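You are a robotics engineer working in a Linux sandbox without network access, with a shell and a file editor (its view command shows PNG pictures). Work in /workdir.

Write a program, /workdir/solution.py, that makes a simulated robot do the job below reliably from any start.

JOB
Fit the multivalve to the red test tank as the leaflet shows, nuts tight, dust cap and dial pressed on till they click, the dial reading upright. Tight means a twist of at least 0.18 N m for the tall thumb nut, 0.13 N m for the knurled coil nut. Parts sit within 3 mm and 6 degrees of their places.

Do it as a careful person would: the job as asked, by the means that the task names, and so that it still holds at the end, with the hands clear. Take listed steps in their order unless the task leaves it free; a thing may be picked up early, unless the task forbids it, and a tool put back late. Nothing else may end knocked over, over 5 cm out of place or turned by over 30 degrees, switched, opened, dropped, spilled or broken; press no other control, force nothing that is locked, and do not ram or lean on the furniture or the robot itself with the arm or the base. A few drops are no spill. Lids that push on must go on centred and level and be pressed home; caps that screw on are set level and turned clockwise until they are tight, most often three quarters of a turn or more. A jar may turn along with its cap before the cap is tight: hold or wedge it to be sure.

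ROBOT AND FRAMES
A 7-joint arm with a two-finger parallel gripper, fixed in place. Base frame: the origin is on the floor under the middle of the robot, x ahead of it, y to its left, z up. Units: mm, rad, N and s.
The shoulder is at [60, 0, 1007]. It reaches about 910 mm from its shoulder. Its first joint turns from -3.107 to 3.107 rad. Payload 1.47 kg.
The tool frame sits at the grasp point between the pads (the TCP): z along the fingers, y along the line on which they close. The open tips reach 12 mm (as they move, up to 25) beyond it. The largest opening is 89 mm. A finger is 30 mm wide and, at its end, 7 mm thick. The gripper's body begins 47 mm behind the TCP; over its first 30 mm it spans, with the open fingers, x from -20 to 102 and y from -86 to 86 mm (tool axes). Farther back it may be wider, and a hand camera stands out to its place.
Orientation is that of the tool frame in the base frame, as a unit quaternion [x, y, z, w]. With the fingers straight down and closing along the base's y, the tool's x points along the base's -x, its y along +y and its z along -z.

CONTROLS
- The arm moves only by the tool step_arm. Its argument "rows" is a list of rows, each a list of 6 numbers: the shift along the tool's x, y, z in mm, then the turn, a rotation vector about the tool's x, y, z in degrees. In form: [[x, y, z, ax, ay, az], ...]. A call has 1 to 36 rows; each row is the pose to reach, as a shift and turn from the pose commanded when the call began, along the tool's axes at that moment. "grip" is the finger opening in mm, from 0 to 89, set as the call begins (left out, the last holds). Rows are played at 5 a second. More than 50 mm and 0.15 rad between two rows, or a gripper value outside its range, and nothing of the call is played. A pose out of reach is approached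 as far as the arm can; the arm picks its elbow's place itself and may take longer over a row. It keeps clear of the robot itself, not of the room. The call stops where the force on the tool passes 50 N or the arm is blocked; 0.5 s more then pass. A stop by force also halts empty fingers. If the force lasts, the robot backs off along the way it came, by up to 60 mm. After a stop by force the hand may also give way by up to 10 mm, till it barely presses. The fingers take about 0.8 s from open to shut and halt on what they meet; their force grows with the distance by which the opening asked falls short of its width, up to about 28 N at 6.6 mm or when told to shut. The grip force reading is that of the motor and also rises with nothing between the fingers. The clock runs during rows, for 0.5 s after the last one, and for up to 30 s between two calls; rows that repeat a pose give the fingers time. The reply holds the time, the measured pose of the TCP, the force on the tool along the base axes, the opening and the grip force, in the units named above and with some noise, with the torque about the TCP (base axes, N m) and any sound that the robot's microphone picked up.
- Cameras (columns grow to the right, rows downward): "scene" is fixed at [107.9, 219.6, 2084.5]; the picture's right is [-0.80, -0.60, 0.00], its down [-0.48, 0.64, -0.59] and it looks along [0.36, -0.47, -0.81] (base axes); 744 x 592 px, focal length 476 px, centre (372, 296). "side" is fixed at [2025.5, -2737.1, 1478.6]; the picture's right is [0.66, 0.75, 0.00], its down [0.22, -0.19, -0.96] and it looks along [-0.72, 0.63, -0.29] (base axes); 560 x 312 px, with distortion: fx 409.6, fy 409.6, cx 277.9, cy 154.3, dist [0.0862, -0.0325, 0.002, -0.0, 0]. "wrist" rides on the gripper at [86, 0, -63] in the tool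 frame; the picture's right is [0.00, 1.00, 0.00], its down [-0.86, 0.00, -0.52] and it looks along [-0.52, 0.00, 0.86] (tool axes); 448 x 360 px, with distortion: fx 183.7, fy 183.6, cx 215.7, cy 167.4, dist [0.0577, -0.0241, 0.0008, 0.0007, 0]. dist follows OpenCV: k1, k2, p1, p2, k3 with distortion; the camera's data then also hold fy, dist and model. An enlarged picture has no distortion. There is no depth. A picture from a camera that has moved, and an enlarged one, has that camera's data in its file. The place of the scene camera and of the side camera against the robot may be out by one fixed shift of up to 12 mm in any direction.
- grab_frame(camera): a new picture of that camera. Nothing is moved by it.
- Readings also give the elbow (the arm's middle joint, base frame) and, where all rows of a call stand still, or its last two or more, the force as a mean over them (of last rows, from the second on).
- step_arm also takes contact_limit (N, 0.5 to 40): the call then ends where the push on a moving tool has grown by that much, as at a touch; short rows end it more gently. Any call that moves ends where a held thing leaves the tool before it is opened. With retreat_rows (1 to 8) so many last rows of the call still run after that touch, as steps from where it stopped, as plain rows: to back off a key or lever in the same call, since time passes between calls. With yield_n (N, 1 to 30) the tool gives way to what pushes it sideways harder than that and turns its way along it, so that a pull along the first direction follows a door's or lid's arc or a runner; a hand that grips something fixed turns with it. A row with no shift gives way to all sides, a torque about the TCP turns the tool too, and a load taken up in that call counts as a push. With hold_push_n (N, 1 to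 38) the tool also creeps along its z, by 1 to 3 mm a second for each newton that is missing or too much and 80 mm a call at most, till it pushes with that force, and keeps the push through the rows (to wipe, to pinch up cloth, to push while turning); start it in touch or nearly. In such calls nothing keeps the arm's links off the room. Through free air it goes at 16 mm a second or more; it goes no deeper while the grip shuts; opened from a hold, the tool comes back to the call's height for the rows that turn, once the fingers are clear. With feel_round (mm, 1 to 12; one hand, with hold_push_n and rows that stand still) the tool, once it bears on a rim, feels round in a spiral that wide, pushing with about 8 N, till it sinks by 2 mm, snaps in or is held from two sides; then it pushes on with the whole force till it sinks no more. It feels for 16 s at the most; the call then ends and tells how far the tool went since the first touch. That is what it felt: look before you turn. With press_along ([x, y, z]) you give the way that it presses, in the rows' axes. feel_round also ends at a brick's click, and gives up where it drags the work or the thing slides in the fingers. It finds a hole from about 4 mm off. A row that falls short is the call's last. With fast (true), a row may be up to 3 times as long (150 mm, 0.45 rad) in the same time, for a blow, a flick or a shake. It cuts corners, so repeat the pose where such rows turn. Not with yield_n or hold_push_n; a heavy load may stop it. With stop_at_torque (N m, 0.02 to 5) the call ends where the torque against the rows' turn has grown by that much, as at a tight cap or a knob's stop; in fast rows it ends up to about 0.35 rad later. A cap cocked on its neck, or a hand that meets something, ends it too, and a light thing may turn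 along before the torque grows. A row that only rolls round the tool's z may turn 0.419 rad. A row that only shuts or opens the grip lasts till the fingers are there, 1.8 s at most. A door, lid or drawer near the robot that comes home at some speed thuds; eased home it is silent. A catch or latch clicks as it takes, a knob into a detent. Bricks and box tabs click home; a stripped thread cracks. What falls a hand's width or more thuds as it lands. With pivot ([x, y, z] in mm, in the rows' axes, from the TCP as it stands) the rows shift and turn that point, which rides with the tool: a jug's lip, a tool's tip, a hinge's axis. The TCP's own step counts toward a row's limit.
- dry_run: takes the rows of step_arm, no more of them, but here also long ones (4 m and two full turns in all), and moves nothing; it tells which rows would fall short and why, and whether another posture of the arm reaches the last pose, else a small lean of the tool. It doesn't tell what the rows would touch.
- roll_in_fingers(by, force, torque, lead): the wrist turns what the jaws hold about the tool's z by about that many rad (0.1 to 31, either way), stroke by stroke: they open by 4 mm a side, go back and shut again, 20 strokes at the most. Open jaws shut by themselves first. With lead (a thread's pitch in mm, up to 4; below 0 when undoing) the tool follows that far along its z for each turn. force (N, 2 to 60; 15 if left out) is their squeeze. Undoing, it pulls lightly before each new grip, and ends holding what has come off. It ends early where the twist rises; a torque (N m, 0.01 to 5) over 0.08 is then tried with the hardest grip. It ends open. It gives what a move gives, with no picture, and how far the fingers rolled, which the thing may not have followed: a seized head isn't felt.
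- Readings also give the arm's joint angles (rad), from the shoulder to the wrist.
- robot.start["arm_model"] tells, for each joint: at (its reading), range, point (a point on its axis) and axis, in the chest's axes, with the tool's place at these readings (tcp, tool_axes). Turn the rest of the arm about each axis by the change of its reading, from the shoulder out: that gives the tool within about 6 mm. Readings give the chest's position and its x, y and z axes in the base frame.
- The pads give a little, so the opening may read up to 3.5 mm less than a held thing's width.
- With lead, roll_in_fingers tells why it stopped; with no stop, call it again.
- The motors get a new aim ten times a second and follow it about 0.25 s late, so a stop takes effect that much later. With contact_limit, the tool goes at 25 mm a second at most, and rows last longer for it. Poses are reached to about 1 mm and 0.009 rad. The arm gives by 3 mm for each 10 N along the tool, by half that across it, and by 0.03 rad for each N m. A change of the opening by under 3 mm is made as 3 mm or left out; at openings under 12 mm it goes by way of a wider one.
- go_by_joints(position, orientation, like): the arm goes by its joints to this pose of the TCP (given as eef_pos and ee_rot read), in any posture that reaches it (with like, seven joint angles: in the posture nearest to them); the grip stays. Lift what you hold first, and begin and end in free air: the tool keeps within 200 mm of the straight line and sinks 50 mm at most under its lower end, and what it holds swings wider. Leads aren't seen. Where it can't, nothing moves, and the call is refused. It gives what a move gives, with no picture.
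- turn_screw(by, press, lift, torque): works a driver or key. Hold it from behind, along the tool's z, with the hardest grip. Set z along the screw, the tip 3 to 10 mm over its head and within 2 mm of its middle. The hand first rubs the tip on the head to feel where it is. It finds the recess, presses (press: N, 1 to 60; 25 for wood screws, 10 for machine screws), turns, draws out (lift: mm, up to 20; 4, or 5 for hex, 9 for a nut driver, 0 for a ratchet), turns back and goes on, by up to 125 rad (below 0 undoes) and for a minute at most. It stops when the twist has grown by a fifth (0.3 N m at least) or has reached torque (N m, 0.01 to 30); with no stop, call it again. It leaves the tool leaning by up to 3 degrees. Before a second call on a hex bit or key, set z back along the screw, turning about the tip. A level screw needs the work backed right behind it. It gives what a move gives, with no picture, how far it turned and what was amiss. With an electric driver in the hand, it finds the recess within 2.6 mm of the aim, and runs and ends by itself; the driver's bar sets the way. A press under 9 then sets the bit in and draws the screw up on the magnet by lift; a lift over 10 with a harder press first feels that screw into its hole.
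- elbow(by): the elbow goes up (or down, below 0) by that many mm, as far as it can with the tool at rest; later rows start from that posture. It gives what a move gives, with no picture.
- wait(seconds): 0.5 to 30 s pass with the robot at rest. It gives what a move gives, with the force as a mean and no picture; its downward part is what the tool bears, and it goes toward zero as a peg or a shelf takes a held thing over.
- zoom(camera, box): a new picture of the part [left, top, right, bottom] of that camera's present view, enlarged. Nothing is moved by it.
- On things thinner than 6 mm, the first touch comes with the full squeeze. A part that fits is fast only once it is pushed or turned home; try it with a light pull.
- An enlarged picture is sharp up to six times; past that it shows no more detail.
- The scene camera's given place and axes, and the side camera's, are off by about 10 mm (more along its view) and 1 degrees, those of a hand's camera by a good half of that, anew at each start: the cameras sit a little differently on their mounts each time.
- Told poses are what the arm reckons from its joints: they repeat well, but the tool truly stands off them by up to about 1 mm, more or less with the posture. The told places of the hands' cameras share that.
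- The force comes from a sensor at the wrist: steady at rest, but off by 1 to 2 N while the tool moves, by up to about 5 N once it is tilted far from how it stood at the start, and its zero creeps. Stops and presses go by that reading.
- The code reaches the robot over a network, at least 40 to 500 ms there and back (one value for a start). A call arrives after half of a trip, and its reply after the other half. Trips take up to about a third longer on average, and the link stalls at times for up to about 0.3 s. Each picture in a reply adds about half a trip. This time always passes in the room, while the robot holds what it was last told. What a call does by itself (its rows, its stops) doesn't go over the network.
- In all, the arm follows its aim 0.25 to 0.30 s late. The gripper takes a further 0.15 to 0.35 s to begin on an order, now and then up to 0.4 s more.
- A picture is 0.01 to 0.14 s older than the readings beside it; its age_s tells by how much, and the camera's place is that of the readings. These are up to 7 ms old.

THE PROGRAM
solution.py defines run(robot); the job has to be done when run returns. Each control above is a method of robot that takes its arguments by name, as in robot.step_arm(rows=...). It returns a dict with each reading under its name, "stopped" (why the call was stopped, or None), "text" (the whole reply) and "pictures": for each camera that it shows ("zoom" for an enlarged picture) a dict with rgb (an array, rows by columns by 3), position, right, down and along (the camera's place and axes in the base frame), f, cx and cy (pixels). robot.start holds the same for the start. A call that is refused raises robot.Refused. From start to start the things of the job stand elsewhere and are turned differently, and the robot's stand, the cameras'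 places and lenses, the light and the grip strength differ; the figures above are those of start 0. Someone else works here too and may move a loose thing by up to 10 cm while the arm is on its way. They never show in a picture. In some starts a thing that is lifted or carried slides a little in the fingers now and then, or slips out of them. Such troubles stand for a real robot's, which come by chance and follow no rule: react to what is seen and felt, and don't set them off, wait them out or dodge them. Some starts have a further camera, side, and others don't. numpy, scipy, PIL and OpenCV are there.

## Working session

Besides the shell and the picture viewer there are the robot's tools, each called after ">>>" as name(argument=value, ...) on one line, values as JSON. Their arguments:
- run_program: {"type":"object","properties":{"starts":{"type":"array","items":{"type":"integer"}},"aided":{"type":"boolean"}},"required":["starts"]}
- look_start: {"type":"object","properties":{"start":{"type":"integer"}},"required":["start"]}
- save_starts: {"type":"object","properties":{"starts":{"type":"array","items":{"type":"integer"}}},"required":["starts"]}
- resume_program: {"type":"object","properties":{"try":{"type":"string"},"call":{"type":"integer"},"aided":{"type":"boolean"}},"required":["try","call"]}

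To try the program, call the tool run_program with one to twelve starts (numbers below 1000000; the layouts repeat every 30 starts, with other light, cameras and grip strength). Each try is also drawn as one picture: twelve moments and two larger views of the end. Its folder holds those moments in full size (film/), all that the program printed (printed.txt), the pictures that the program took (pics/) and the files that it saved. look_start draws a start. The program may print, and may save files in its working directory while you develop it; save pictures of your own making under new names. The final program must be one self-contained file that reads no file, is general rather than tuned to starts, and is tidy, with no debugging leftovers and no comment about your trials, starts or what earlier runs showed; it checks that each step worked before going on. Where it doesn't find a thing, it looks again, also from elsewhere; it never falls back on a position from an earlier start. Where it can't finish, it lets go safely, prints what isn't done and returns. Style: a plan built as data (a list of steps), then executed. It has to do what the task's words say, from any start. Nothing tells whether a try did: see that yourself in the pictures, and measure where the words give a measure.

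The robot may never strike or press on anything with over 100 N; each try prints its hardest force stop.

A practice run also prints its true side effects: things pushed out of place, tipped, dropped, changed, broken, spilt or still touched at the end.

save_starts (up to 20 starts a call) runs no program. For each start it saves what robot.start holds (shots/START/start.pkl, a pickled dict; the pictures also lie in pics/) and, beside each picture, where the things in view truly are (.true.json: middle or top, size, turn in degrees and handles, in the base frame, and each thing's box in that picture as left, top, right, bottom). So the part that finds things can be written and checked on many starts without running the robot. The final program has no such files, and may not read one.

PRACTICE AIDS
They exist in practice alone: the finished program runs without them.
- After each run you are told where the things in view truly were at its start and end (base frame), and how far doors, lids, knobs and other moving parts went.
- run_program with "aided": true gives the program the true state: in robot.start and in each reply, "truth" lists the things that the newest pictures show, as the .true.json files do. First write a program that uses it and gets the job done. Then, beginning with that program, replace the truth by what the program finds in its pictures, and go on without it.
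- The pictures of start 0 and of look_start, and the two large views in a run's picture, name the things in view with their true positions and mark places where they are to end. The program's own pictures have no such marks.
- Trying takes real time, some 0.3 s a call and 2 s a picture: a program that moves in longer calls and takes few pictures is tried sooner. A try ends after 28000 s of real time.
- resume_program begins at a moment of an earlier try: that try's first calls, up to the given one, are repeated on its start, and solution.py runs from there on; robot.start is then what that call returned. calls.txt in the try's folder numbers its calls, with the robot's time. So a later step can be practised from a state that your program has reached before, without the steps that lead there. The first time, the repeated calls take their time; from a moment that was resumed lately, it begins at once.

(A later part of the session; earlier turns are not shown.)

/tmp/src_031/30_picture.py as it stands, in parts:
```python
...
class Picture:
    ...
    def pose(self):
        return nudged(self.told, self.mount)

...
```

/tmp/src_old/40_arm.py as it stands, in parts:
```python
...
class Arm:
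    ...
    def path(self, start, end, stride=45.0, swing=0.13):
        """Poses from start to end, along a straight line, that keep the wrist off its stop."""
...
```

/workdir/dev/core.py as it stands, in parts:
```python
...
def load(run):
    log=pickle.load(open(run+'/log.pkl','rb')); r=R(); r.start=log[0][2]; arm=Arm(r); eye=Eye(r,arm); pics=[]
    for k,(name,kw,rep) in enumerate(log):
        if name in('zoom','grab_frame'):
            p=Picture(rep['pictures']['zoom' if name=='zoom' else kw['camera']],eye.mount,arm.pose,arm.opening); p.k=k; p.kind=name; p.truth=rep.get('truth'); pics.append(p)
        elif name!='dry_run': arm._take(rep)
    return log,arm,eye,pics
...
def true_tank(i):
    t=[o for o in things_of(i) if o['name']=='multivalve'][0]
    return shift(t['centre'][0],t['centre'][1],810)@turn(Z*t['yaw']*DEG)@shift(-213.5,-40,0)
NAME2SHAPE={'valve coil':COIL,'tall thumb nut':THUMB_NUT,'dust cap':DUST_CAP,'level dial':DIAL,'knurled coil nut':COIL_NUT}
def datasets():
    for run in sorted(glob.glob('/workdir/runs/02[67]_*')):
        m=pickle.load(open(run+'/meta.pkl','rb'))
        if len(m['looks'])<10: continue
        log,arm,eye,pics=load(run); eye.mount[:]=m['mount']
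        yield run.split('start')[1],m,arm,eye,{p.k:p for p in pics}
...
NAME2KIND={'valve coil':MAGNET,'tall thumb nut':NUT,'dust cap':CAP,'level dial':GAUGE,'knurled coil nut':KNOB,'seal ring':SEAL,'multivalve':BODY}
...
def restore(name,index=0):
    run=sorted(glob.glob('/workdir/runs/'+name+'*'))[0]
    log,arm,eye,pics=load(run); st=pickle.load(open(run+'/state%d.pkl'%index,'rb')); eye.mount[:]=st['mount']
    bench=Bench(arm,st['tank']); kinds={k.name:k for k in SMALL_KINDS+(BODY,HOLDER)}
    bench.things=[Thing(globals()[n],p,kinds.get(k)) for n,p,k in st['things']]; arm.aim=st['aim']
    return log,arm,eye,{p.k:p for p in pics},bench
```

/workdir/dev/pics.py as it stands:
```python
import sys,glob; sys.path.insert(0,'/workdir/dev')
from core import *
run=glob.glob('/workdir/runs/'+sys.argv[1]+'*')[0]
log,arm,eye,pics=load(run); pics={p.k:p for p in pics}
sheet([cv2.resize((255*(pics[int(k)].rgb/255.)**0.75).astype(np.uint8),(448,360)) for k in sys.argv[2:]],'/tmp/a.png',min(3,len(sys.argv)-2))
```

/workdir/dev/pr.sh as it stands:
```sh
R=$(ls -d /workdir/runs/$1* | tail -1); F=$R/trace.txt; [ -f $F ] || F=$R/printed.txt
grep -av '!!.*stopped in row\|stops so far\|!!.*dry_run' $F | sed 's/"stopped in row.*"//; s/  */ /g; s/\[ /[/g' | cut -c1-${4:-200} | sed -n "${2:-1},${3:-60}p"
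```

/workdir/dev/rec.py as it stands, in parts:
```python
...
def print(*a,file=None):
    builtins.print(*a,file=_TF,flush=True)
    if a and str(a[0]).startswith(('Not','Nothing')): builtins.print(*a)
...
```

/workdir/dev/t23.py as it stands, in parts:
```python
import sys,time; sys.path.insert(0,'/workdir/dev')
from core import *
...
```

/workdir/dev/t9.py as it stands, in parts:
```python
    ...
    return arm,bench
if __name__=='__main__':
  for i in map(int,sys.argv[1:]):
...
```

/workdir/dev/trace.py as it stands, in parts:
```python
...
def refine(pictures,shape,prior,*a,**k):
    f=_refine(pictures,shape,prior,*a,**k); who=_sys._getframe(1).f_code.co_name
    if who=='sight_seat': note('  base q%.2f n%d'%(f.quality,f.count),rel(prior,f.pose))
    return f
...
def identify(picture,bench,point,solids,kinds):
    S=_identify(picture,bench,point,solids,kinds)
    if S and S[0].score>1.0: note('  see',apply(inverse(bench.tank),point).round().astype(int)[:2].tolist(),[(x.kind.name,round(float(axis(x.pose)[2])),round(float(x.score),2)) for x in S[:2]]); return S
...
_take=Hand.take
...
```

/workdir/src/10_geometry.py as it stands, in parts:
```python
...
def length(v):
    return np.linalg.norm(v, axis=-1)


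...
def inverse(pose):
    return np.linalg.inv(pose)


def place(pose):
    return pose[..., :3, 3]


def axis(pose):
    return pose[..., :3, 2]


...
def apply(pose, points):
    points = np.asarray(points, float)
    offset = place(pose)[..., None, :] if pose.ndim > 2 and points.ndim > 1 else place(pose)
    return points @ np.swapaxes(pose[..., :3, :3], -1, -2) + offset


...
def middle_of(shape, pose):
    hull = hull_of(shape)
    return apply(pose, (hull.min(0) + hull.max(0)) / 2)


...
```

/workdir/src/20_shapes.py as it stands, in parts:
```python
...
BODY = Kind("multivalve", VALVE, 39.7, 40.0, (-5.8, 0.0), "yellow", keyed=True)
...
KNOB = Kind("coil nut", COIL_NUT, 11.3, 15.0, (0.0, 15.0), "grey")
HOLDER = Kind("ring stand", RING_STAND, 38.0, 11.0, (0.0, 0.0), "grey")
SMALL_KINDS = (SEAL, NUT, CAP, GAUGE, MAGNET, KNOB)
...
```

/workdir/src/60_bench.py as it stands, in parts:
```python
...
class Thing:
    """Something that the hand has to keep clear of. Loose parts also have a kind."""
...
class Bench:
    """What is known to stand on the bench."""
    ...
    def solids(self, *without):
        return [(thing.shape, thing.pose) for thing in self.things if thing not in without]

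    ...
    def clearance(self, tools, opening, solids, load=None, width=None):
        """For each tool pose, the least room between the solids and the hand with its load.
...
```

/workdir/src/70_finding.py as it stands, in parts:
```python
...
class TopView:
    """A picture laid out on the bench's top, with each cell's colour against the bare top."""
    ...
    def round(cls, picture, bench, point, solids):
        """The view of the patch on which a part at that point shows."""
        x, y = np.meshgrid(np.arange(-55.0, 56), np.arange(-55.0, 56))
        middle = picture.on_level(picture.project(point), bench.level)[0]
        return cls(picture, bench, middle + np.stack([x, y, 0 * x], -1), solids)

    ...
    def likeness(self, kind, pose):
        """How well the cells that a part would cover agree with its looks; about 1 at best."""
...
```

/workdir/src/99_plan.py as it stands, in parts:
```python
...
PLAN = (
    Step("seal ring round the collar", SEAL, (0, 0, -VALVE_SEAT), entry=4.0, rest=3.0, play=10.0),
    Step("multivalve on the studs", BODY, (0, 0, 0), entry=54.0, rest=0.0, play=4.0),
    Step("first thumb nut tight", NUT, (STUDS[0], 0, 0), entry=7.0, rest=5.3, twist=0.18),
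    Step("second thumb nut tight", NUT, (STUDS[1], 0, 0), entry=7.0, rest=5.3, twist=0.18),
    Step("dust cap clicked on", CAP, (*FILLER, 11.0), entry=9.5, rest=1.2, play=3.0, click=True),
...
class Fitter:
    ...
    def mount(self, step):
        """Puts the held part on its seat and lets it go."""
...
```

View /tmp/b.png

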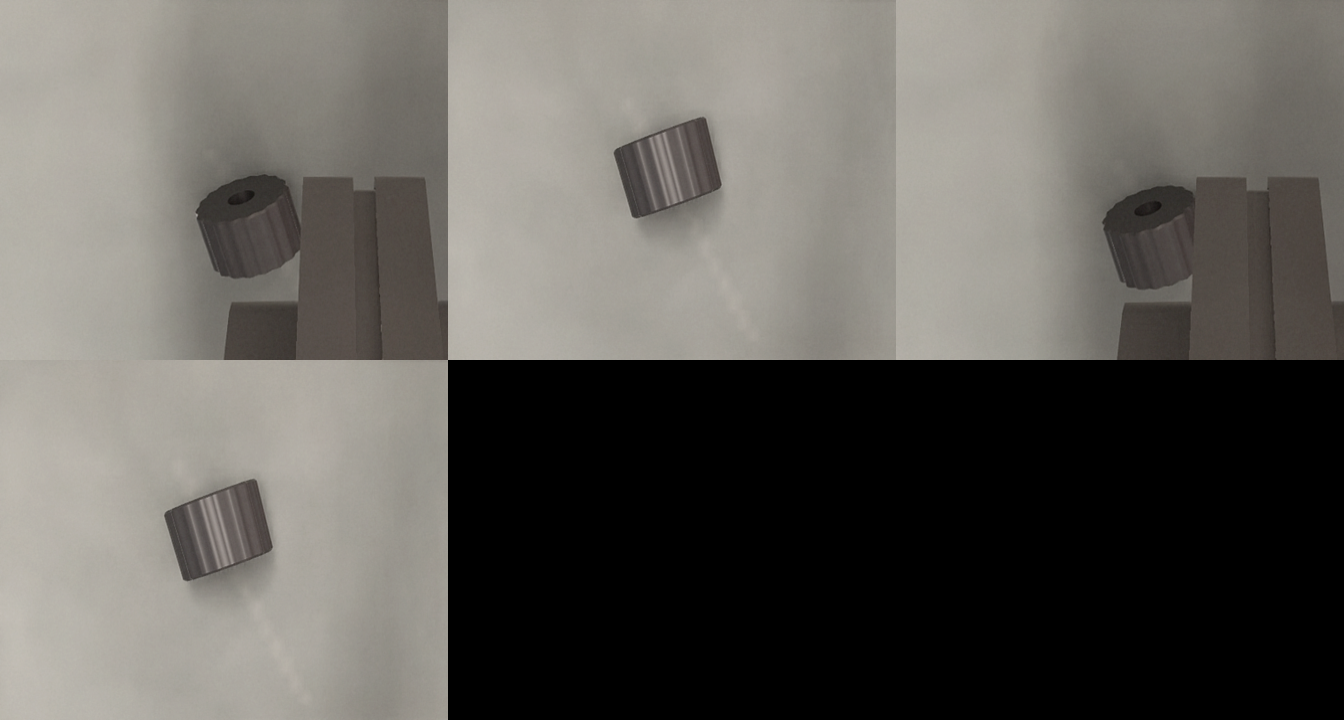

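```bash
cd /workdir && cat > dev/t24.py <<'EOF'
import sys,re; sys.path.insert(0,'/workdir/dev')
from core import *
def sightings(name):
    run=sorted(glob.glob('/workdir/runs/'+name+'*'))[0]
    log,arm,eye,pics=load(run); pics={p.k:p for p in pics}; kinds={k.name:k for k in SMALL_KINDS+(BODY,HOLDER)}
    S=[pickle.load(open(f,'rb')) for f in sorted(glob.glob(run+'/state*.pkl'))]; eye.mount[:]=S[0]['mount']
    for line in open(run+'/trace.txt'):
        m=re.match(r'\[(\d+) t\d+\]\s+see \[(-?\d+), (-?\d+)\] (.*)',line)
        if not m: continue
        k=int(m[1]); st=([s for s in S if s['call']<=k] or S[:1])[-1]; bench=Bench(arm,st['tank'])
        point=apply(st['tank'],(int(m[2]),int(m[3]),-60)); p=pics[k]
        bench.things=[Thing(globals()[n],q,kinds.get(c)) for n,q,c in st['things'] if c in (None,'ring stand','multivalve')]
        near=[o for o in p.truth or [] if length(np.array(o['centre'])-point)<28 and o['name'] in NAME2KIND]
        wanted=[x for x in SMALL_KINDS if x in [s.kind for s in PLAN[S.index(st):]]] if False else [x for x in SMALL_KINDS if x in [s.kind for s in PLAN[[id(s) for s in S].index(id(st)):]]]
        yield k,p,bench,point,near,wanted,m[4]
if __name__=='__main__':
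  for name in sys.argv[1:]:
    last=None
    for k,p,bench,point,near,wanted,txt in sightings(name):
        if near and near[0]['tilt']>45 and near[0]['name']!='tall thumb nut':
            key=(near[0]['name'],tuple(np.round(np.array(near[0]['centre'])/5)),round(float(p.eye[2])/20))
            if key==last: continue
            last=key
            S=identify(p,bench,point,bench.solids(),wanted); s=S[0]
            v=TopView.round(p,bench,point,bench.solids()); f=refine([p],s.kind.shape,s.pose,(.01,)*6,bench.solids(),(0.6,))
            print(name[-7:],k,near[0]['name'],near[0]['tilt'],[(x.kind.name,round(float(axis(x.pose)[2])),round(float(x.score),2)) for x in S[:2]],'like %.2f q %.2f n%d'%(v.likeness(s.kind,s.pose),f.quality,f.count),'err',(np.array(near[0]['centre'])-middle_of(s.kind.shape,s.pose)).round(1),flush=True)
EOF
(python3 dev/t24.py 040_start62 040_start72 040_start73 040_start74 > /tmp/o1 2>&1 & python3 dev/t24.py 040_start75 040_start76 040_start77 040_start78 > /tmp/o2 2>&1; wait); cat /tmp/o1 /tmp/o2 | grep -v 'valve coil\|dust cap [0-9]' | cut -c1-170 | head -70
```

```text
start62 454 level dial 90 [('dial', 0, 1.63), ('coil nut', 0, 0.84)] like 0.33 q 0.93 n137 err [-0.1  0.6  0.5]
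start62 457 level dial 90 [('dial', 0, 1.4), ('dial', -1, 0.64)] like 0.03 q 0.98 n188 err [ 0.7 -1.   0.7]
start62 480 level dial 90 [('dial', 0, 1.67), ('coil nut', 0, 1.32)] like 0.41 q 0.86 n286 err [ 1.3 -0.4  0.7]
start62 485 level dial 90 [('dial', 0, 1.8), ('coil nut', 0, 0.75)] like 0.48 q 0.94 n137 err [1.1 0.3 0.6]
start62 488 level dial 90 [('dial', 0, 1.49), ('coil nut', 0, 0.64)] like 0.12 q 0.97 n188 err [ 1.5 -0.6  0.6]
start72 499 level dial 90 [('dial', 0, 1.42), ('coil nut', 0, 1.29)] like 0.12 q 0.92 n139 err [-0.5  1.9  0.9]
start72 502 level dial 90 [('dial', 0, 1.54), ('coil nut', 0, 0.51)] like 0.18 q 0.97 n188 err [0.3 0.5 0.9]
start72 525 level dial 90 [('dial', 0, 1.4), ('coil nut', 0, 0.63)] like 0.09 q 0.93 n139 err [-0.   0.7  0.9]
start72 529 level dial 90 [('dial', 0, 1.39), ('coil nut', 0, 0.46)] like 0.10 q 0.92 n139 err [-0.6  0.8  0.9]
start72 532 level dial 90 [('dial', 0, 1.61), ('coil nut', 0, 0.62)] like 0.24 q 0.98 n188 err [-0.3  0.5  0.9]
start72 553 level dial 90 [('dial', 0, 1.35), ('coil nut', 0, 0.6)] like 0.09 q 0.88 n137 err [0.4 1.8 0.9]
start72 556 level dial 90 [('dial', 0, 1.66), ('coil nut', 0, 0.71)] like 0.30 q 0.97 n188 err [-0.5  1.5  0.9]
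start72 804 knurled coil nut 90 [('coil nut', 0, 1.12), ('coil nut', 1, 0.31)] like -0.01 q 0.81 n100 err [0.4 0.2 1.1]
start72 808 knurled coil nut 90 [('coil nut', 0, 1.14), ('coil nut', 1, 0.19)] like -0.00 q 0.82 n101 err [0.3 0.7 1.2]
start72 818 knurled coil nut 90 [('coil nut', 0, 1.12), ('coil nut', 1, 0.24)] like -0.01 q 0.81 n103 err [ 0.3 -0.2  1.1]
start72 822 knurled coil nut 90 [('coil nut', 0, 1.2), ('coil nut', 1, 0.19)] like -0.02 q 0.84 n153 err [-0.1  0.3  1.1]
start72 946 knurled coil nut 90 [('coil nut', 0, 1.2), ('coil nut', 1, 0.11)] like 0.01 q 0.83 n153 err [-0.8  0.7  1.1]
start72 950 knurled coil nut 90 [('coil nut', 0, 1.19), ('coil nut', 1, 0.14)] like -0.01 q 0.82 n152 err [-0.3  0.9  1.1]
start72 966 knurled coil nut 90 [('coil nut', 0, 1.21), ('coil nut', 1, 0.11)] like 0.00 q 0.83 n153 err [-0.7  0.6  1.1]
start72 970 knurled coil nut 90 [('coil nut', 0, 1.2), ('coil nut', 1, 0.17)] like -0.00 q 0.83 n152 err [-0.3  0.8  1.1]
start72 982 knurled coil nut 90 [('coil nut', 0, 1.18), ('coil nut', 1, 0.18)] like -0.00 q 0.82 n152 err [-0.9  0.7  1.1]
start73 474 level dial 90 [('dial', 0, 1.45), ('coil nut', 0, 0.58)] like 0.11 q 0.96 n136 err [0.9 0.3 0.3]
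start73 477 level dial 90 [('dial', 0, 1.68), ('coil nut', 0, 0.75)] like 0.30 q 0.98 n188 err [-0.5  1.1  0.4]
start73 498 level dial 90 [('dial', 0, 1.4), ('coil nut', 0, 0.74)] like 0.07 q 0.94 n138 err [-0.   0.3  0.4]
start73 501 level dial 90 [('dial', 0, 1.61), ('dial', 1, 0.63)] like 0.23 q 0.98 n188 err [-0.4  0.6  0.4]
start73 585 level dial 90 [('dial', 0, 1.4), ('coil nut', 0, 0.82)] like 0.08 q 0.93 n139 err [-0.1  0.1  0.4]
start73 590 level dial 90 [('dial', 0, 1.65), ('coil nut', 0, 0.67)] like 0.27 q 0.98 n188 err [ 0.7 -0.3  0.3]
start73 859 knurled coil nut 90 [('coil nut', 0, 1.21), ('coil nut', 1, 0.4)] like 0.09 q 0.80 n101 err [ 0.1 -0.1  0.5]
start73 871 knurled coil nut 90 [('coil nut', 0, 1.21), ('coil nut', 1, 0.35)] like 0.10 q 0.79 n101 err [-0.5 -0.2  0.6]
start73 875 knurled coil nut 90 [('coil nut', 0, 1.21), ('coil nut', 1, 0.44)] like 0.08 q 0.81 n102 err [-0.2  0.   0.6]
start73 889 knurled coil nut 90 [('coil nut', 0, 1.22), ('coil nut', 1, 0.44)] like 0.10 q 0.80 n101 err [-0.5 -0.5  0.6]
start73 893 knurled coil nut 90 [('coil nut', 0, 1.18), ('coil nut', 1, 0.26)] like 0.06 q 0.80 n102 err [ 0.  -0.   0.7]
start73 906 knurled coil nut 90 [('coil nut', 0, 1.22), ('coil nut', 1, 0.42)] like 0.11 q 0.79 n101 err [-0.5 -0.3  0.6]
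start73 910 knurled coil nut 90 [('coil nut', 0, 1.2), ('coil nut', 1, 0.45)] like 0.08 q 0.80 n102 err [-0.3  0.2  0.6]
start73 922 knurled coil nut 90 [('coil nut', 0, 1.22), ('coil nut', 1, 0.39)] like 0.12 q 0.79 n101 err [-0.6 -0.3  0.7]
start73 926 knurled coil nut 90 [('coil nut', 0, 1.19), ('coil nut', 1, 0.38)] like 0.07 q 0.80 n102 err [-0.4 -0.1  0.6]
start73 937 knurled coil nut 90 [('coil nut', 0, 1.2), ('coil nut', 1, 0.46)] like 0.10 q 0.79 n101 err [-0.5 -0.3  0.6]
start73 941 knurled coil nut 90 [('coil nut', 0, 1.18), ('coil nut', 1, 0.42)] like 0.06 q 0.80 n102 err [-0.4  0.1  0.6]
start73 953 knurled coil nut 90 [('coil nut', 0, 1.2), ('coil nut', 1, 0.43)] like 0.10 q 0.79 n101 err [-0.3 -0.5  0.6]
start74 630 level dial 90 [('dial', 0, 1.58), ('coil nut', 0, 0.67)] like 0.26 q 0.93 n138 err [-0.6 -1.   0.6]
start74 635 level dial 90 [('dial', 0, 1.66), ('coil nut', 0, 0.41)] like 0.28 q 0.98 n187 err [-0.1 -1.9  0.6]
start74 658 level dial 90 [('dial', 0, 1.49), ('coil nut', 0, 0.74)] like 0.17 q 0.94 n139 err [-0.1 -1.1  0.7]
start74 663 level dial 90 [('dial', 0, 1.55), ('coil nut', 0, 0.61)] like 0.22 q 0.94 n135 err [-0.1 -1.5  0.6]
start74 666 level dial 90 [('dial', 0, 1.57), ('coil nut', 0, 0.38)] like 0.20 q 0.98 n187 err [ 0.8 -2.   0.5]
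start75 438 level dial 180 [('dial', -1, 1.7), ('dial', 0, 0.62)] like 0.49 q 0.81 n233 err [-0.  -1.1 -0.5]
start75 444 level dial 180 [('dial', -1, 1.65), ('coil nut', 0, 0.17)] like 0.47 q 0.78 n205 err [-1.1 -0.1 -0.6]
start75 467 level dial 180 [('dial', -1, 1.64), ('dial', 0, 0.35)] like 0.46 q 0.79 n205 err [-0.7  0.1 -0.5]
start75 471 level dial 180 [('dial', -1, 1.65), ('coil nut', 0, 0.15)] like 0.49 q 0.77 n205 err [-0.9  0.4 -0.5]
start75 494 level dial 90 [('dial', 0, 1.64), ('coil nut', 0, 0.89)] like 0.33 q 0.93 n137 err [-0.8 -1.7 -1. ]
start75 497 level dial 90 [('dial', 0, 1.62), ('coil nut', 0, 0.54)] like 0.25 q 0.98 n188 err [-1.3 -1.5 -0.9]
start75 513 level dial 90 [('dial', 0, 1.57), ('coil nut', 0, 0.86)] like 0.25 q 0.94 n137 err [-0.7 -1.9 -1. ]
start75 516 level dial 90 [('dial', 0, 1.62), ('coil nut', 1, 0.59)] like 0.24 q 0.98 n188 err [-1.2 -1.4 -1. ]
start75 733 knurled coil nut 180 [('coil nut', 1, 1.8), ('coil nut', 0, 1.43)] like 0.64 q 0.80 n144 err [-0.4 -0.7 -0.9]
start75 737 knurled coil nut 180 [('coil nut', 1, 1.84), ('coil nut', 0, 1.04)] like 0.69 q 0.85 n88 err [-0.6 -0.7 -0.9]
start76 427 level dial 180 [('dial', -1, 1.87), ('coil nut', 0, 0.58)] like 0.66 q 0.82 n233 err [0.5 1.  0.5]
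start76 435 level dial 180 [('dial', -1, 1.78), ('dial', 0, 0.41)] like 0.61 q 0.78 n205 err [0.3 0.9 0.6]
start76 459 level dial 90 [('dial', 0, 1.44), ('coil nut', 0, 0.98)] like 0.14 q 0.92 n138 err [-0.2 -0.3  1.2]
start76 466 level dial 90 [('dial', 0, 1.64), ('coil nut', 1, 0.56)] like 0.27 q 0.98 n188 err [ 0.6 -0.4  1.4]
start76 487 level dial 90 [('dial', 0, 1.42), ('coil nut', 0, 0.67)] like 0.11 q 0.93 n139 err [-0.7 -0.6  1.1]
start76 490 level dial 90 [('dial', 0, 1.67), ('coil nut', 0, 0.41)] like 0.31 q 0.97 n189 err [0.6 0.7 1. ]
start76 1029 knurled coil nut 90 [('coil nut', 0, 1.45), ('coil nut', 1, 0.57)] like 0.31 q 0.82 n101 err [-0.8  0.8  0.3]
start76 1053 knurled coil nut 90 [('coil nut', 0, 1.29), ('coil nut', 1, 0.21)] like 0.13 q 0.84 n100 err [-0.7 -0.2  0.3]
start76 1058 knurled coil nut 90 [('coil nut', 0, 1.35), ('coil nut', 1, 0.88)] like 0.21 q 0.84 n90 err [ 1.6 -4.1  0.4]
start77 389 level dial 90 [('dial', 0, 1.41), ('coil nut', 0, 1.23)] like 0.11 q 0.92 n137 err [-1.6  0.5 -0.7]
start77 392 level dial 90 [('dial', 0, 1.62), ('dial', -1, 0.56)] like 0.25 q 0.98 n188 err [-1.1 -0.6 -0.6]
start77 415 level dial 92 [('dial', 0, 1.38), ('coil nut', 0, 0.77)] like 0.15 q 0.86 n139 err [-1.8 -0.3 -1.7]
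start77 422 level dial 92 [('dial', 0, 1.67), ('dial', -1, 0.44)] like 0.30 q 0.98 n189 err [-2.2  1.  -1.2]
start77 435 level dial 92 [('dial', 0, 1.46), ('coil nut', 0, 0.69)] like 0.16 q 0.92 n137 err [-1.8  0.7 -1.6]
start77 438 level dial 92 [('dial', 0, 1.68), ('coil nut', 0, 0.42)] like 0.30 q 0.98 n189 err [-2.   1.  -1.2]
start77 461 level dial 90 [('dial', 0, 1.47), ('coil nut', 0, 0.72)] like 0.14 q 0.94 n137 err [-0.9 -0.8 -0.8]
```

```bash
cd /workdir && cat > dev/t25.py <<'EOF'
import sys,re; sys.path.insert(0,'/workdir/dev')
from t24 import *
for name in sys.argv[1:]:
    for k,p,bench,point,near,wanted,txt in sightings(name):
        L=eval(txt)
        sus=[x for x in L if x[0] in('coil nut','dial') and x[1]==0 and x[2]>1.0 and x[2]>L[0][2]-0.32]
        true=near and 45<near[0]['tilt']<135 and NAME2KIND[near[0]['name']].name
        if not [x for x in sus if x[0]!=true]: continue
        S=identify(p,bench,point,bench.solids(),wanted); v=TopView.round(p,bench,point,bench.solids()); out=[]
        for s in S[:2]:
            f=refine([p],s.kind.shape,s.pose,(.01,)*6,bench.solids(),(0.6,))
            out.append('%s %d sc%.2f l%.2f q%.2f'%(s.kind.name,round(float(axis(s.pose)[2])),s.score,v.likeness(s.kind,s.pose),f.quality))
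        print(name[-7:],k,_:=apply(inverse(bench.tank),point)[:2].round(),[(o['name'],o['tilt']) for o in near],out,flush=True)
EOF
(python3 dev/t25.py $(ls runs | grep '^039') > /tmp/o1 2>&1 & python3 dev/t25.py $(ls runs | grep '^040') > /tmp/o2 2>&1; wait); cat /tmp/o1 /tmp/o2 | cut -c1-170 | head -70
```

```text
start60 40 [ -80. -101.] [] ['coil nut 1 sc1.85 l0.65 q0.84', 'coil nut 0 sc1.49 l0.69 q0.56']
start60 61 [93.  5.] [] ['dial 0 sc1.05 l0.57 q0.42', 'coil nut 0 sc0.62 l0.25 q0.59']
start60 72 [94. -1.] [] ['thumb nut 0 sc0.99 l0.30 q0.47', 'dial 0 sc0.85 l-0.18 q0.66']
start62 33 [93.  3.] [] ['coil nut 0 sc1.11 l0.54 q0.46', 'coil nut 1 sc0.87 l0.46 q0.44']
start62 45 [92.  3.] [] ['coil nut 0 sc1.36 l0.66 q0.49', 'dial 0 sc1.24 l0.66 q0.44']
start62 58 [142.  45.] [('knurled coil nut', 0)] ['dial 0 sc1.40 l0.41 q0.70', 'coil nut 1 sc1.22 l0.23 q0.77']
start62 65 [ 92. -16.] [] ['dial 0 sc1.17 l0.72 q0.41', 'coil nut 1 sc0.63 l0.54 q0.35']
start62 137 [123. -89.] [] ['dial 0 sc-0.41 l-1.00 q0.45', 'coil nut 0 sc-0.73 l-1.00 q0.39']
start66 33 [-246.  -76.] [('knurled coil nut', 0)] ['coil nut 1 sc1.73 l0.51 q0.84', 'coil nut 0 sc1.49 l0.59 q0.61']
start66 38 [ 146. -124.] [('seal ring', 0)] ['seal ring 1 sc1.79 l0.86 q0.55', 'dial 0 sc1.50 l0.35 q0.76']
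start67 43 [ 5. 97.] [('tall thumb nut', 90)] ['thumb nut 0 sc1.37 l0.22 q0.77', 'dial 0 sc1.17 l0.07 q0.71']
start67 73 [92. -3.] [] ['dial 0 sc1.21 l0.48 q0.48', 'coil nut 0 sc1.14 l0.56 q0.48']
start67 74 [ 91. -19.] [] ['dial 0 sc1.32 l0.66 q0.46', 'coil nut 0 sc1.09 l0.58 q0.47']
start62 34 [93.  2.] [] ['coil nut 0 sc0.97 l0.54 q0.44', 'thumb nut 0 sc0.91 l0.37 q0.48']
start72 499 [-171.  -37.] [('level dial', 90)] ['dial 0 sc1.42 l0.12 q0.92', 'coil nut 0 sc1.29 l0.59 q0.50']
start74 27 [ 172. -103.] [] ['dial 0 sc1.20 l0.66 q0.44', 'coil nut 1 sc-0.08 l-1.00 q0.73']
start74 687 [201. -48.] [] ['dial 0 sc1.30 l0.08 q0.84', 'coil nut 0 sc0.74 l0.06 q0.50']
start74 692 [202. -57.] [] ['dial 0 sc1.30 l0.04 q0.89', 'coil nut 0 sc0.76 l0.05 q0.50']
start74 698 [205. -56.] [] ['dial 0 sc1.27 l0.04 q0.85', 'coil nut 1 sc0.06 l0.18 q0.30']
start74 703 [201. -56.] [] ['dial 0 sc1.29 l0.04 q0.86', 'coil nut 0 sc0.78 l0.05 q0.51']
start74 714 [ 49. -90.] [] ['coil nut 1 sc0.03 l0.64 q0.16', 'dial 0 sc-0.18 l-1.00 q0.60']
start74 722 [210. -54.] [] ['dial 0 sc1.46 l0.13 q0.92', 'coil nut 0 sc0.53 l-0.04 q0.46']
start74 726 [206. -57.] [] ['dial 0 sc1.29 l0.04 q0.87', 'coil nut 0 sc0.76 l0.06 q0.50']
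start74 731 [201. -57.] [] ['dial 0 sc1.28 l0.03 q0.85', 'coil nut 0 sc0.88 l0.01 q0.59']
start74 745 [218. -56.] [] ['dial 0 sc1.40 l0.18 q0.83', 'coil nut 0 sc0.81 l0.01 q0.53']
start74 750 [208. -58.] [] ['dial 0 sc1.28 l0.03 q0.85', 'coil nut 0 sc0.90 l0.02 q0.60']
start74 755 [202. -57.] [] ['dial 0 sc1.27 l0.03 q0.84', 'coil nut 0 sc0.84 l-0.01 q0.58']
start74 797 [183. -48.] [] ['dial 0 sc0.82 l-0.07 q0.53', 'coil nut 0 sc0.76 l-0.01 q0.53']
start74 798 [201. -57.] [] ['dial 0 sc1.27 l0.03 q0.83', 'coil nut 0 sc0.90 l-0.02 q0.60']
start74 802 [204. -52.] [] ['dial 0 sc1.48 l0.16 q0.92', 'coil nut 0 sc0.98 l0.31 q0.50']
start74 806 [205. -56.] [] ['dial 0 sc1.29 l0.06 q0.87', 'coil nut 1 sc0.23 l0.18 q0.35']
start75 333 [-18. -92.] [] ['coil nut 0 sc-0.58 l-1.00 q0.43', 'dial 0 sc-0.61 l-1.00 q0.47']
start77 389 [ -39. -145.] [('level dial', 90)] ['dial 0 sc1.41 l0.11 q0.92', 'coil nut 0 sc1.23 l0.32 q0.61']
```

```bash
cd /workdir && sh dev/pr.sh 040_start74 1 900 230 | sed -n '/= dust cap/,/Not done: dust/p' | grep -v 'visit.*250 True' | head -90
```

```text
[324 t813] ===== dust cap clicked on real 1071
[327 t817] visit [112, 51] 170 True
[331 t817] see [112, 51] [('dust cap', 1, 2.07), ('dust cap', -1, 1.62)]
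[331 t817] take dust cap [112, 52] lean 53 w22 -> ([145, -42], 0)
[337 t833] reach_round q0.99 n68 [-0.4 0.7 -0. 0. 0. 0. ] TRUE-EST [-0.5 -0.9 0.3] tilt 0/0
[339 t837] lower True left [0.31 0.64 1.98] dF [0.7 0.4 -0.4]
[341 t839] took 21.6
[344 t846] in hand [-0.76 0.57 -0.97] [0. -0. -0.] q0.91 TRUE-EST [0.7 -0.9 0.9] tilt 90/90
[346 t849] lower True left [0.1 -0.03 9.15] dF [0. 0.2 0.6]
[348 t852] let go [141, -49]
[351 t860] visit [141, -49] 170 True
[353 t860] see [130, -72] [('dust cap', 1, 1.92), ('dust cap', -1, 1.91)]
[354 t860] see [129, -71] [('dust cap', 1, 1.91), ('dust cap', -1, 1.86)]
[354 t860] take dust cap [129, -71] lean 53 w22 -> ([145, -42], 0)
[360 t876] reach_round q0.73 n68 [-0.7 -0.4 -0. -0. 0. -0. ] 
[362 t879] lower True left [-0.01 0.26 11.08] dF [-0.5 -1. 1.3]
Setback: something is in the way to the dust cap.
[366 t888] visit [129, -72] 170 True
[369 t888] see [129, -72] [('dust cap', -1, 1.73), ('dust cap', 1, 1.55)]
[369 t888] take dust cap [130, -71] lean 52 w22 -> ([52, -141], 0)
[369 t888] no way 0.0
[369 t888] take dust cap [130, -71] lean 0 w22 -> ([141, -49], 1)
[374 t900] reach_round q0.71 n181 [1.8 1. 0. 0.1 -0.1 0. ] 
[376 t904] lower False left [-0.12 -0.05 0.57] dF [-0.3 0.1 0.2]
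[378 t907] took 21.6
Setback: there is no way to carry the dust cap.
[382 t915] lower True left [0.47 0.58 1.91] dF [-0.3 0. 0.6]
[383 t917] put aside [140, -49]
[389 t924] see [140, -48] [('dust cap', -1, 1.72), ('dust cap', 1, 1.6)]
[391 t928] visit [140, -47] 170 True
[394 t928] see [140, -47] [('dust cap', -1, 1.7), ('dust cap', 1, 1.57)]
[394 t928] take dust cap [140, -47] lean 0 w22 -> ([141, -49], 1)
[399 t940] reach_round q0.69 n181 [1.8 0.2 0. -0.1 -0.1 -0. ] 
[401 t944] lower False left [0.18 0.56 0.37] dF [-0.2 0.2 0.2]
[403 t946] took 21.3
Setback: there is no way to carry the dust cap.
[407 t955] lower True left [0.31 -0.15 2.09] dF [0. 0. 0.2]
[408 t956] put aside [141, -48]
[414 t964] see [141, -49] [('dust cap', -1, 1.75), ('dust cap', 1, 1.62)]
[416 t967] visit [140, -47] 170 True
[419 t967] see [140, -47] [('dust cap', -1, 1.72), ('dust cap', 1, 1.58)]
[419 t967] take dust cap [140, -47] lean 0 w22 -> ([141, -49], 1)
[424 t980] reach_round q0.71 n182 [2.5 0.5 0.1 0. -0.2 -0. ] 
[426 t983] lower False left [-0.42 -0.18 0.27] dF [0.1 0.1 0.1]
[428 t986] took 21.3
Setback: there is no way to carry the dust cap.
[432 t994] lower True left [0.52 0.43 2.01] dF [0. -0.1 0.4]
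[433 t996] put aside [154, -44]
[439 t1004] see [153, -47] [('dust cap', -1, 1.73), ('dust cap', 1, 1.62)]
[441 t1007] visit [153, -47] 170 True
[444 t1007] see [153, -47] [('dust cap', -1, 1.7), ('dust cap', 1, 1.63)]
[444 t1007] take dust cap [152, -46] lean 0 w22 -> ([153, -49], 1)
[449 t1020] reach_round q0.71 n181 [2.1 0.2 0. -0. -0.1 -0. ] TRUE-EST [0.5 -1. 0.3] tilt 180/180
[451 t1023] lower False left [0.13 0.05 -0.02] dF [0.3 0.2 0. ]
[453 t1026] took 21.3
Setback: there is no way to carry the dust cap.
[457 t1035] lower True left [0.46 0.04 1.88] dF [0.2 -0.2 0.6]
[458 t1036] put aside [156, -53]
[464 t1044] see [153, -48] [('dust cap', -1, 1.71), ('dust cap', 1, 1.6)]
[466 t1047] visit [153, -47] 170 True
[468 t1047] see [153, -47] [('dust cap', -1, 1.69), ('dust cap', 1, 1.6)]
[468 t1047] take dust cap [153, -47] lean 0 w22 -> ([165, -49], 1)
[473 t1058] reach_round q0.70 n181 [2.2 0.9 0. 0.1 0.3 0. ] 
[475 t1062] lower False left [-0.31 0.19 0.15] dF [-0.2 0. 0.3]
[477 t1065] took 21.6
Setback: there is no way to carry the dust cap.
[481 t1074] lower True left [0.57 -0.08 2.06] dF [0.1 0.3 0.6]
[482 t1075] put aside [141, -36]
[488 t1083] see [142, -36] [('dust cap', -1, 1.74), ('dust cap', 1, 1.63)]
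[491 t1087] visit [141, -35] 170 True
[494 t1087] see [141, -35] [('dust cap', -1, 1.7), ('dust cap', 1, 1.62)]
[494 t1087] take dust cap [141, -34] lean 0 w22 -> ([141, -37], 1)
[497 t1100] SHORT [2.19 -4.44 -19.3 5.84 1.4 -0.54] at [455.4 275.7 806.9] [0.361, 0.248, 0.237, 2.285, -0.07, 0.517, 1.162] [-12.8 -8.9 33.1]
Setback: the arm did not get through: it fell short.
[498 t1102] SHORT [-1.73 1.15 19.04 -5.61 -1.45 0.67] at [454.7 277. 835.8] [0.386, 0.229, 0.23, 2.171, -0.073, 0.745, 1.19] [0.6 -0.3 0.1]
[501 t1107] visit [141, -34] 170 True
[503 t1107] see [141, -34] [('dust cap', -1, 1.71), ('dust cap', 1, 1.6)]
[503 t1107] take dust cap [141, -34] lean 0 w22 -> ([201, -49], 1)
[506 t1119] SHORT [2.4 -4.12 -19.4 5.67 1.21 -1.01] at [459.6 272.5 807. ] [0.347, 0.255, 0.241, 2.274, -0.068, 0.524, 1.143] [-13.6 -9.7 33.8]
Setback: the arm did not get through: it fell short.
[507 t1121] SHORT [-1.47 1.45 19.22 -5.78 -1.18 1.02] at [458.9 273.4 835.7] [0.375, 0.236, 0.23, 2.162, -0.079, 0.752, 1.182] [0.5 -0.6 0.1]
[510 t1126] visit [141, -34] 170 True
[512 t1126] see [141, -34] [('dust cap', -1, 1.7), ('dust cap', 1, 1.57)]
[512 t1126] take dust cap [141, -34] lean 0 w22 -> ([165, -49], 1)
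[517 t1140] reach_round q0.77 n181 [0.9 0.3 0. 0.1 0. 0. ] 
[519 t1144] lower False left [-0.07 -0.25 0.46] dF [0.3 0.4 0. ]
[521 t1147] took 21.3
Setback: there is no way to carry the dust cap.
[525 t1155] lower True left [0.2 0.41 2.27] dF [-0.1 -0.2 0.2]
[526 t1156] put aside [150, -46]
```

```bash
cd /workdir && cat > /tmp/q.py <<'EOF'
import sys; sys.path.insert(0,'/workdir/dev')
from core import *
log,arm,eye,pics,bench=restore('040_start74',4)
for k in (495,496,497,506):
    n,kw,r=log[k]
    if n!='step_arm': continue
    arm._take(r); R_=arm.pose[:3,:3]; F=np.array(r['contact_force']); T=np.array(r['ft_torque'])*1000
    print(k,len(kw['rows']),place(arm.pose),'F',F@R_,'T',T@R_,'line',np.cross(F,T)@R_/(F@F+1e-9),arm.opening,r['stopped'])
    for t in bench.things:
        if length(t.middle-place(arm.pose))<170: print('   ',next(k for k,v in globals().items() if v is t.shape),apply(inverse(arm.pose),t.middle).round(),bench.clearance(arm.pose[None],arm.opening,[(t.shape,t.pose)])[0])
print(log[497][1]['rows'][-8:])
EOF
python3 /tmp/q.py; python3 dev/pics.py 040_start74 492 493 494 502 503 511
```

```text
495 2 [373.8 242.5 913.4] F [ 0.47  0.48 -0.1 ] T [ 61.6  -84.38 -39.81] line [ -60.25   26.82 -150.07] 38.1 None
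    RING_STAND [  3. -24. 168.] [13.]
    THUMB_NUT [141. -54.  75.] [13.]
497 20 [455.4 275.7 806.9] F [ -5.92  10.6  -34.51] T [2675.92  164.   -382.06] line [  1.2  -70.68 -21.92] 39.5 None
    TANK [ -37. -132.   36.] [13.]
    VALVE_STAND [101.  33.  35.] [13.]
    DUST_CAP [ 62. -56.  67.] [13.]
    RING_STAND [-72.  56.  54.] [13.]
    RING [ -36. -135.    7.] [13.]
    VALVE [ -35. -131.    9.] [13.]
    THUMB_NUT [ -2. -76. -24.] [1.4]
506 18 [459.6 272.5 807. ] F [ -6.43  11.67 -35.27] T [2806.55    1.26 -480.9 ] line [ -3.91 -71.81 -23.04] 39.5 None
    TANK [ -41. -133.   36.] [13.]
    VALVE_STAND [96. 33. 34.] [13.]
    DUST_CAP [ 57. -56.  66.] [13.]
    RING_STAND [-78.  55.  55.] [13.]
    RING [ -40. -136.    7.] [13.]
    VALVE [ -39. -132.    9.] [13.]
    THUMB_NUT [ -7. -76. -24.] [1.72]
[[83.12, -2.95, 62.92, -0.045, 0.011, 49.393], [83.119, -2.943, 73.405, -0.045, 0.011, 49.393], [83.118, -2.936, 83.89, -0.045, 0.011, 49.393], [83.116, -2.928, 94.374, -0.045, 0.011, 49.393], [83.115, -2.921, 104.859, -0.045, 0.011, 49.393], [83.114, -2.913, 115.344, -0.045, 0.011, 49.393], [83.112, -2.906, 125.829, -0.045, 0.011, 49.393], [83.112, -2.906, 125.829, -0.045, 0.011, 49.393]]
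```

View /tmp/a.png

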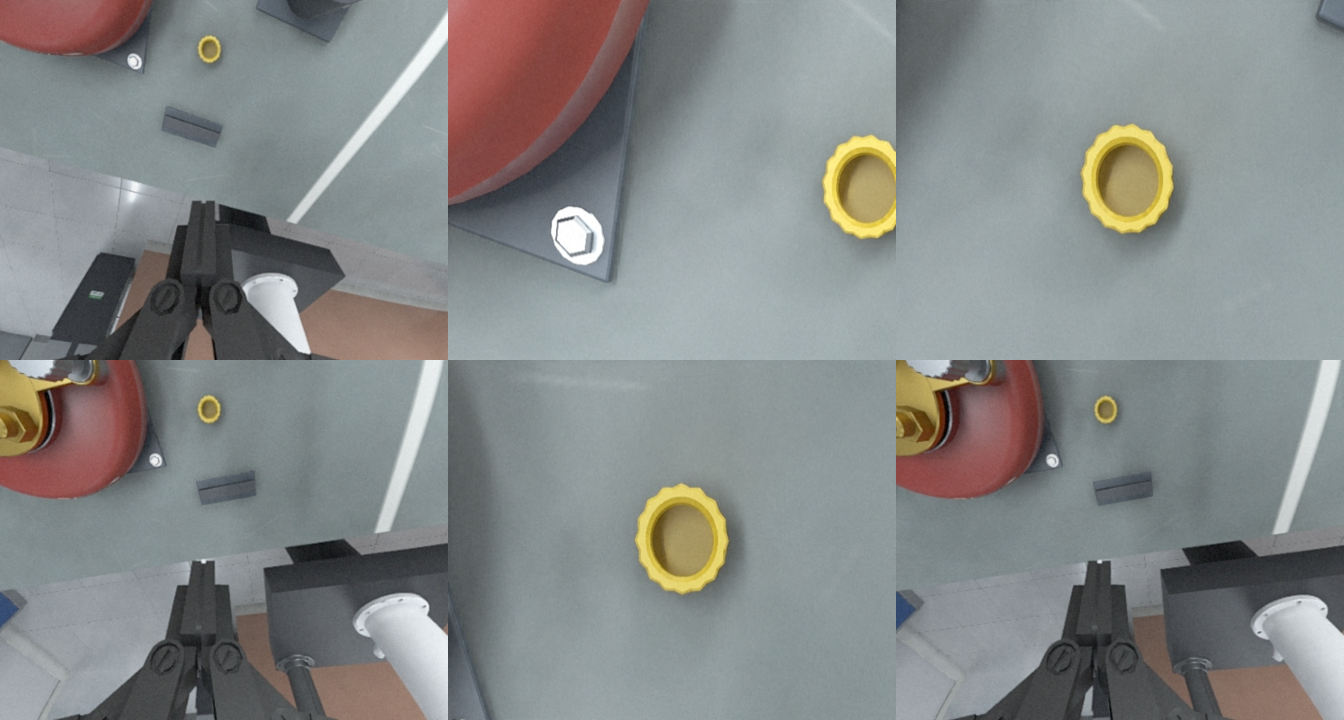

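```bash
cd /workdir && sh dev/pr.sh 040_start77 1 1200 170 | sed -n '/FLIPPED coil side/,/Done: coil/p' | grep -v 'visit\|lower\|let go' | head -100
```

```text
[575 t1209] FLIPPED coil side [([-173.0, -60.0, -55.0], 90)]
[580 t1216] see [-172, -58] [('coil', 0, 1.95), ('coil', 1, 0.63)]
[584 t1220] see [-173, -58] [('coil', 0, 1.96), ('coil', 1, 0.66)]
[587 t1226] see [-171, -57] [('coil', 0, 1.93), ('coil', 1, 0.87)]
[587 t1226] take coil [-169, -60] lean 1 w27 -> ([-172, -118], 0)
[592 t1236] reach_round q0.58 n153 [-0.6 0.3 -0.9 -0.1 -0.3 -0. ] TRUE-EST [-1.6 2.1 1.5] tilt 90/90 yaw -1
[596 t1243] took 27.4
[599 t1246] in hand [-1.89 0.22 -0.45] [-0.03 -5.56 0.05] q0.48 TRUE-EST [3.6 -0.4 -0.6] tilt 90/90 yaw -0
[608 t1259] see [-159, -119] [('coil', 0, 1.89), ('coil', -1, 0.48)]
[611 t1266] see [-156, -110] [('coil', 0, 1.8), ('coil', -1, 0.88)]
[611 t1266] take coil [-153, -114] lean 1 w27 -> ([-172, -106], 0)
[616 t1276] reach_round q0.49 n140 [1.6 1. -3.9 0. -0.5 -0. ] TRUE-EST [-0.3 0.6 2.5] tilt 90/89 yaw -1
[620 t1282] took 27.4
[623 t1283] in hand [-1.93 0.57 -1.83] [0.12 24.97 -0.02] q0.74 TRUE-EST [1.7 -1.2 -1. ] tilt 91/90 yaw -0
[635 t1299] see [-140, -33] [('coil', 0, 1.95), ('coil', -1, 1.06)]
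[640 t1304] see [-140, -34] [('coil', 0, 2.14), ('coil', 1, 0.45)]
[643 t1312] see [-140, -33] [('coil', 0, 2.14), ('coil', 1, 0.81)]
[643 t1312] take coil [-140, -36] lean 13 w32 -> ([-149, -47], 0)
[648 t1320] reach_round q0.78 n245 [-0.1 0.7 -0.4 1.3 -0.1 -0. ] TRUE-EST [1.5 2. -1.8] tilt 90/91 yaw -3
Setback: the coil did not come between the fingers.
[658 t1335] see [-141, -37] [('coil', 0, 2.15), ('coil', -1, 0.48)]
[661 t1341] see [-139, -34] [('coil', 0, 2.14), ('coil', -1, 0.79)]
[661 t1341] take coil [-140, -37] lean 12 w32 -> ([-161, -59], 0)
[661 t1341] no way 0.0
[661 t1341] take coil [-140, -37] lean 12 w32 -> ([-158, -52], 0)
[661 t1341] no way 0.0
[661 t1341] take coil [-140, -37] lean 12 w32 -> ([-158, -52], 0)
[667 t1355] reach_round q0.68 n244 [0.3 1. 0.4 0.6 -0.2 0. ] TRUE-EST [1.1 2.5 -2. ] tilt 90/91 yaw -4
Setback: the coil did not come between the fingers.
[677 t1369] see [-140, -38] [('coil', 0, 2.15), ('coil', -1, 0.4)]
[680 t1378] see [-141, -36] [('coil', 0, 2.14), ('coil', -1, 0.75)]
[680 t1378] take coil [-141, -39] lean 10 w32 -> ([-161, -59], 0)
[680 t1378] no way 0.0
[680 t1378] take coil [-141, -39] lean 10 w32 -> ([-158, -52], 0)
[680 t1378] no way 0.0
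[680 t1378] take coil [-141, -39] lean 10 w32 -> ([-158, -52], 0)
[680 t1378] no way 0.0
[680 t1378] take coil [-141, -39] lean 12 w32 -> ([-161, -59], 0)
[680 t1378] no way 0.0
[680 t1378] take coil [-141, -39] lean 10 w27 -> ([-161, -59], 0)
[685 t1388] reach_round q0.73 n161 [-0. 1.6 -0.2 -0.2 0. -0. ] TRUE-EST [2.4 2. -1.7] tilt 90/91 yaw -4
[689 t1394] took 27.4
[692 t1400] in hand [-0.67 -0.46 -0.62] [-0.12 -0. 0.08] q0.69 TRUE-EST [5.5 0.1 2.7] tilt 89/90 yaw 135
[701 t1413] see [-169, -47] [('coil', 0, 2.14), ('coil', 1, 0.59)]
[704 t1422] see [-174, -50] [('coil', 0, 2.17), ('coil', -1, 1.1)]
[704 t1422] take coil [-174, -50] lean 10 w32 -> ([-158, -52], 0)
[709 t1434] reach_round q0.74 n244 [-0. 0.4 0.7 0.4 0.3 0. ] TRUE-EST [-1.6 0.3 -2.8] tilt 90/89 yaw -5
Setback: the coil did not come between the fingers.
[719 t1448] see [-174, -50] [('coil', 0, 2.11), ('coil', -1, 0.59)]
[722 t1454] see [-175, -51] [('coil', 0, 2.2), ('coil', -1, 1.05)]
[722 t1454] take coil [-174, -51] lean 8 w27 -> ([-172, -118], 0)
[727 t1467] reach_round q0.79 n150 [-1.2 0.5 0.2 1.3 -1.7 -0. ] TRUE-EST [-0.7 0.3 -1.5] tilt 90/89 yaw -2
[731 t1474] took 27.4
[734 t1480] in hand [0.09 0.89 0.09] [0.21 24.54 -0.07] q0.68 TRUE-EST [-1.7 -0.9 1.6] tilt 91/90 yaw -2
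[743 t1493] see [-158, -119] [('coil', 0, 2.04), ('coil', -1, 0.38)]
[746 t1500] see [-159, -119] [('coil', 0, 2.19), ('coil', -1, 1.01)]
[746 t1500] take coil [-159, -120] lean 8 w27 -> ([-172, -106], 0)
[751 t1509] reach_round q0.74 n184 [-0. -0.1 0.2 -0.6 -0. -0. ] TRUE-EST [-1.9 0.4 -1.6] tilt 90/91 yaw 2
[755 t1516] took 27.4
[758 t1518] in hand [-0.67 0.65 -0.59] [-0.06 -0.71 0.12] q0.72 TRUE-EST [-0.9 -0.9 1.9] tilt 89/90 yaw 2
[767 t1531] see [-159, -107] [('coil', 0, 2.04), ('coil', 1, 0.32)]
[770 t1539] see [-159, -104] [('coil', 0, 2.19), ('coil', -1, 1.27)]
[770 t1539] take coil [-158, -105] lean 53 w28 -> ([-171, -109], 1)
[774 t1557] call go_by_joints {} [452. 277. 1106.5] [-0.1 0.2 0.4]
[779 t1569] reach_round q0.70 n286 [0.2 0.2 2. -0.5 0.6 0. ] TRUE-EST [1.1 0.1 -4.5] tilt 90/90 yaw 0
[783 t1576] took 28.1
[786 t1581] in hand [-0.19 0.67 -0.19] [-0.21 1.32 0.14] q0.63 TRUE-EST [-3.7 -3.2 4.1] tilt 179/1 yaw -47
[795 t1595] see [-170, -107] [('coil', -1, 1.97), ('coil', 0, 1.39)]
[798 t1601] see [-173, -109] [('coil', -1, 2.25), ('coil', 0, 1.77)]
[798 t1601] take coil [-169, -111] lean 52 w28 -> ([-196, -130], 0)
[802 t1620] call go_by_joints {} [457.8 268.4 1106.9] [-0.2 0.1 0.5]
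[807 t1631] reach_round q0.69 n194 [-0.7 0.7 0.1 -0.3 0.1 0. ] TRUE-EST [-3.8 4.3 -1.7] tilt 180/179 yaw -128
[811 t1637] took 27.8
[814 t1642] in hand [-0.11 0.33 -0.12] [0. 0. 0.] q0.81 TRUE-EST [2.2 -1.2 4.2] tilt 91/90 yaw -180
[822 t1663] call go_by_joints {} [468.7 251.6 1107. ] [-0.2 0.1 0.4]
[826 t1670] see [-182, -133] [('coil', 0, 2.15), ('coil', 1, 0.62)]
[829 t1677] see [-179, -128] [('coil', 0, 2.22), ('coil', -1, 1.35)]
[829 t1677] take coil [-179, -128] lean 19 w27 -> ([-184, -106], 0)
[834 t1686] reach_round q0.77 n164 [0. -0.2 0. 0. 0.1 -0. ] TRUE-EST [-1.9 -0. -2.6] tilt 90/91 yaw -178
[838 t1693] took 27.4
[841 t1695] in hand [-0.03 0.98 -0.03] [0. -0.02 0.06] q0.75 TRUE-EST [-0.8 -0.8 3.3] tilt 89/90 yaw -35
[850 t1707] see [-171, -110] [('coil', 0, 2.06), ('coil', -1, 0.42)]
[853 t1714] see [-172, -111] [('coil', 0, 2.17), ('coil', -1, 1.34)]
Setback: the coil could not be brought into a good grasp.
[859 t1722] see [-171, -109] [('coil', 0, 2.07), ('coil', 1, 0.55)]
[862 t1729] see [-171, -111] [('coil', 0, 2.17), ('coil', -1, 1.33)]
[862 t1729] take coil [-171, -109] lean 5 w27 -> ([-172, -106], 0)
[867 t1737] reach_round q0.73 n163 [-0.2 -0.1 0.4 -0.1 -0.3 0. ] TRUE-EST [-4.4 -1.4 -0.6] tilt 90/90 yaw 1
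[871 t1744] took 26.6
[874 t1745] in hand [-0.33 0.79 -0.33] [-0.07 -25.01 -0.01] q0.74 TRUE-EST [-2.7 -1.1 0.6] tilt 89/90 yaw -1
[881 t1762] call go_by_joints {} [486.9 218.8 1107. ] [-0.2 0.1 0.3]
[888 t1770] see [-139, -38] [('coil', 0, 2.01), ('coil', -1, 0.98)]
[892 t1776] see [-140, -38] [('coil', 0, 2.14), ('coil', 1, 0.58)]
[895 t1784] see [-140, -39] [('coil', 0, 2.15), ('coil', -1, 0.84)]
[895 t1784] take coil [-141, -42] lean 13 w32 -> ([-161, -83], 0)
[900 t1792] reach_round q0.77 n245 [0.3 0.8 0.4 0.8 -0.3 -0. ] TRUE-EST [1.5 2.5 -2. ] tilt 90/91 yaw -4
Setback: the coil did not come between the fingers.
[910 t1806] see [-140, -43] [('coil', 0, 2.13), ('coil', -1, 0.43)]
[913 t1811] see [-140, -40] [('coil', 0, 2.15), ('coil', 1, 0.72)]
[913 t1811] take coil [-142, -43] lean 10 w32 -> ([-161, -107], 0)
```

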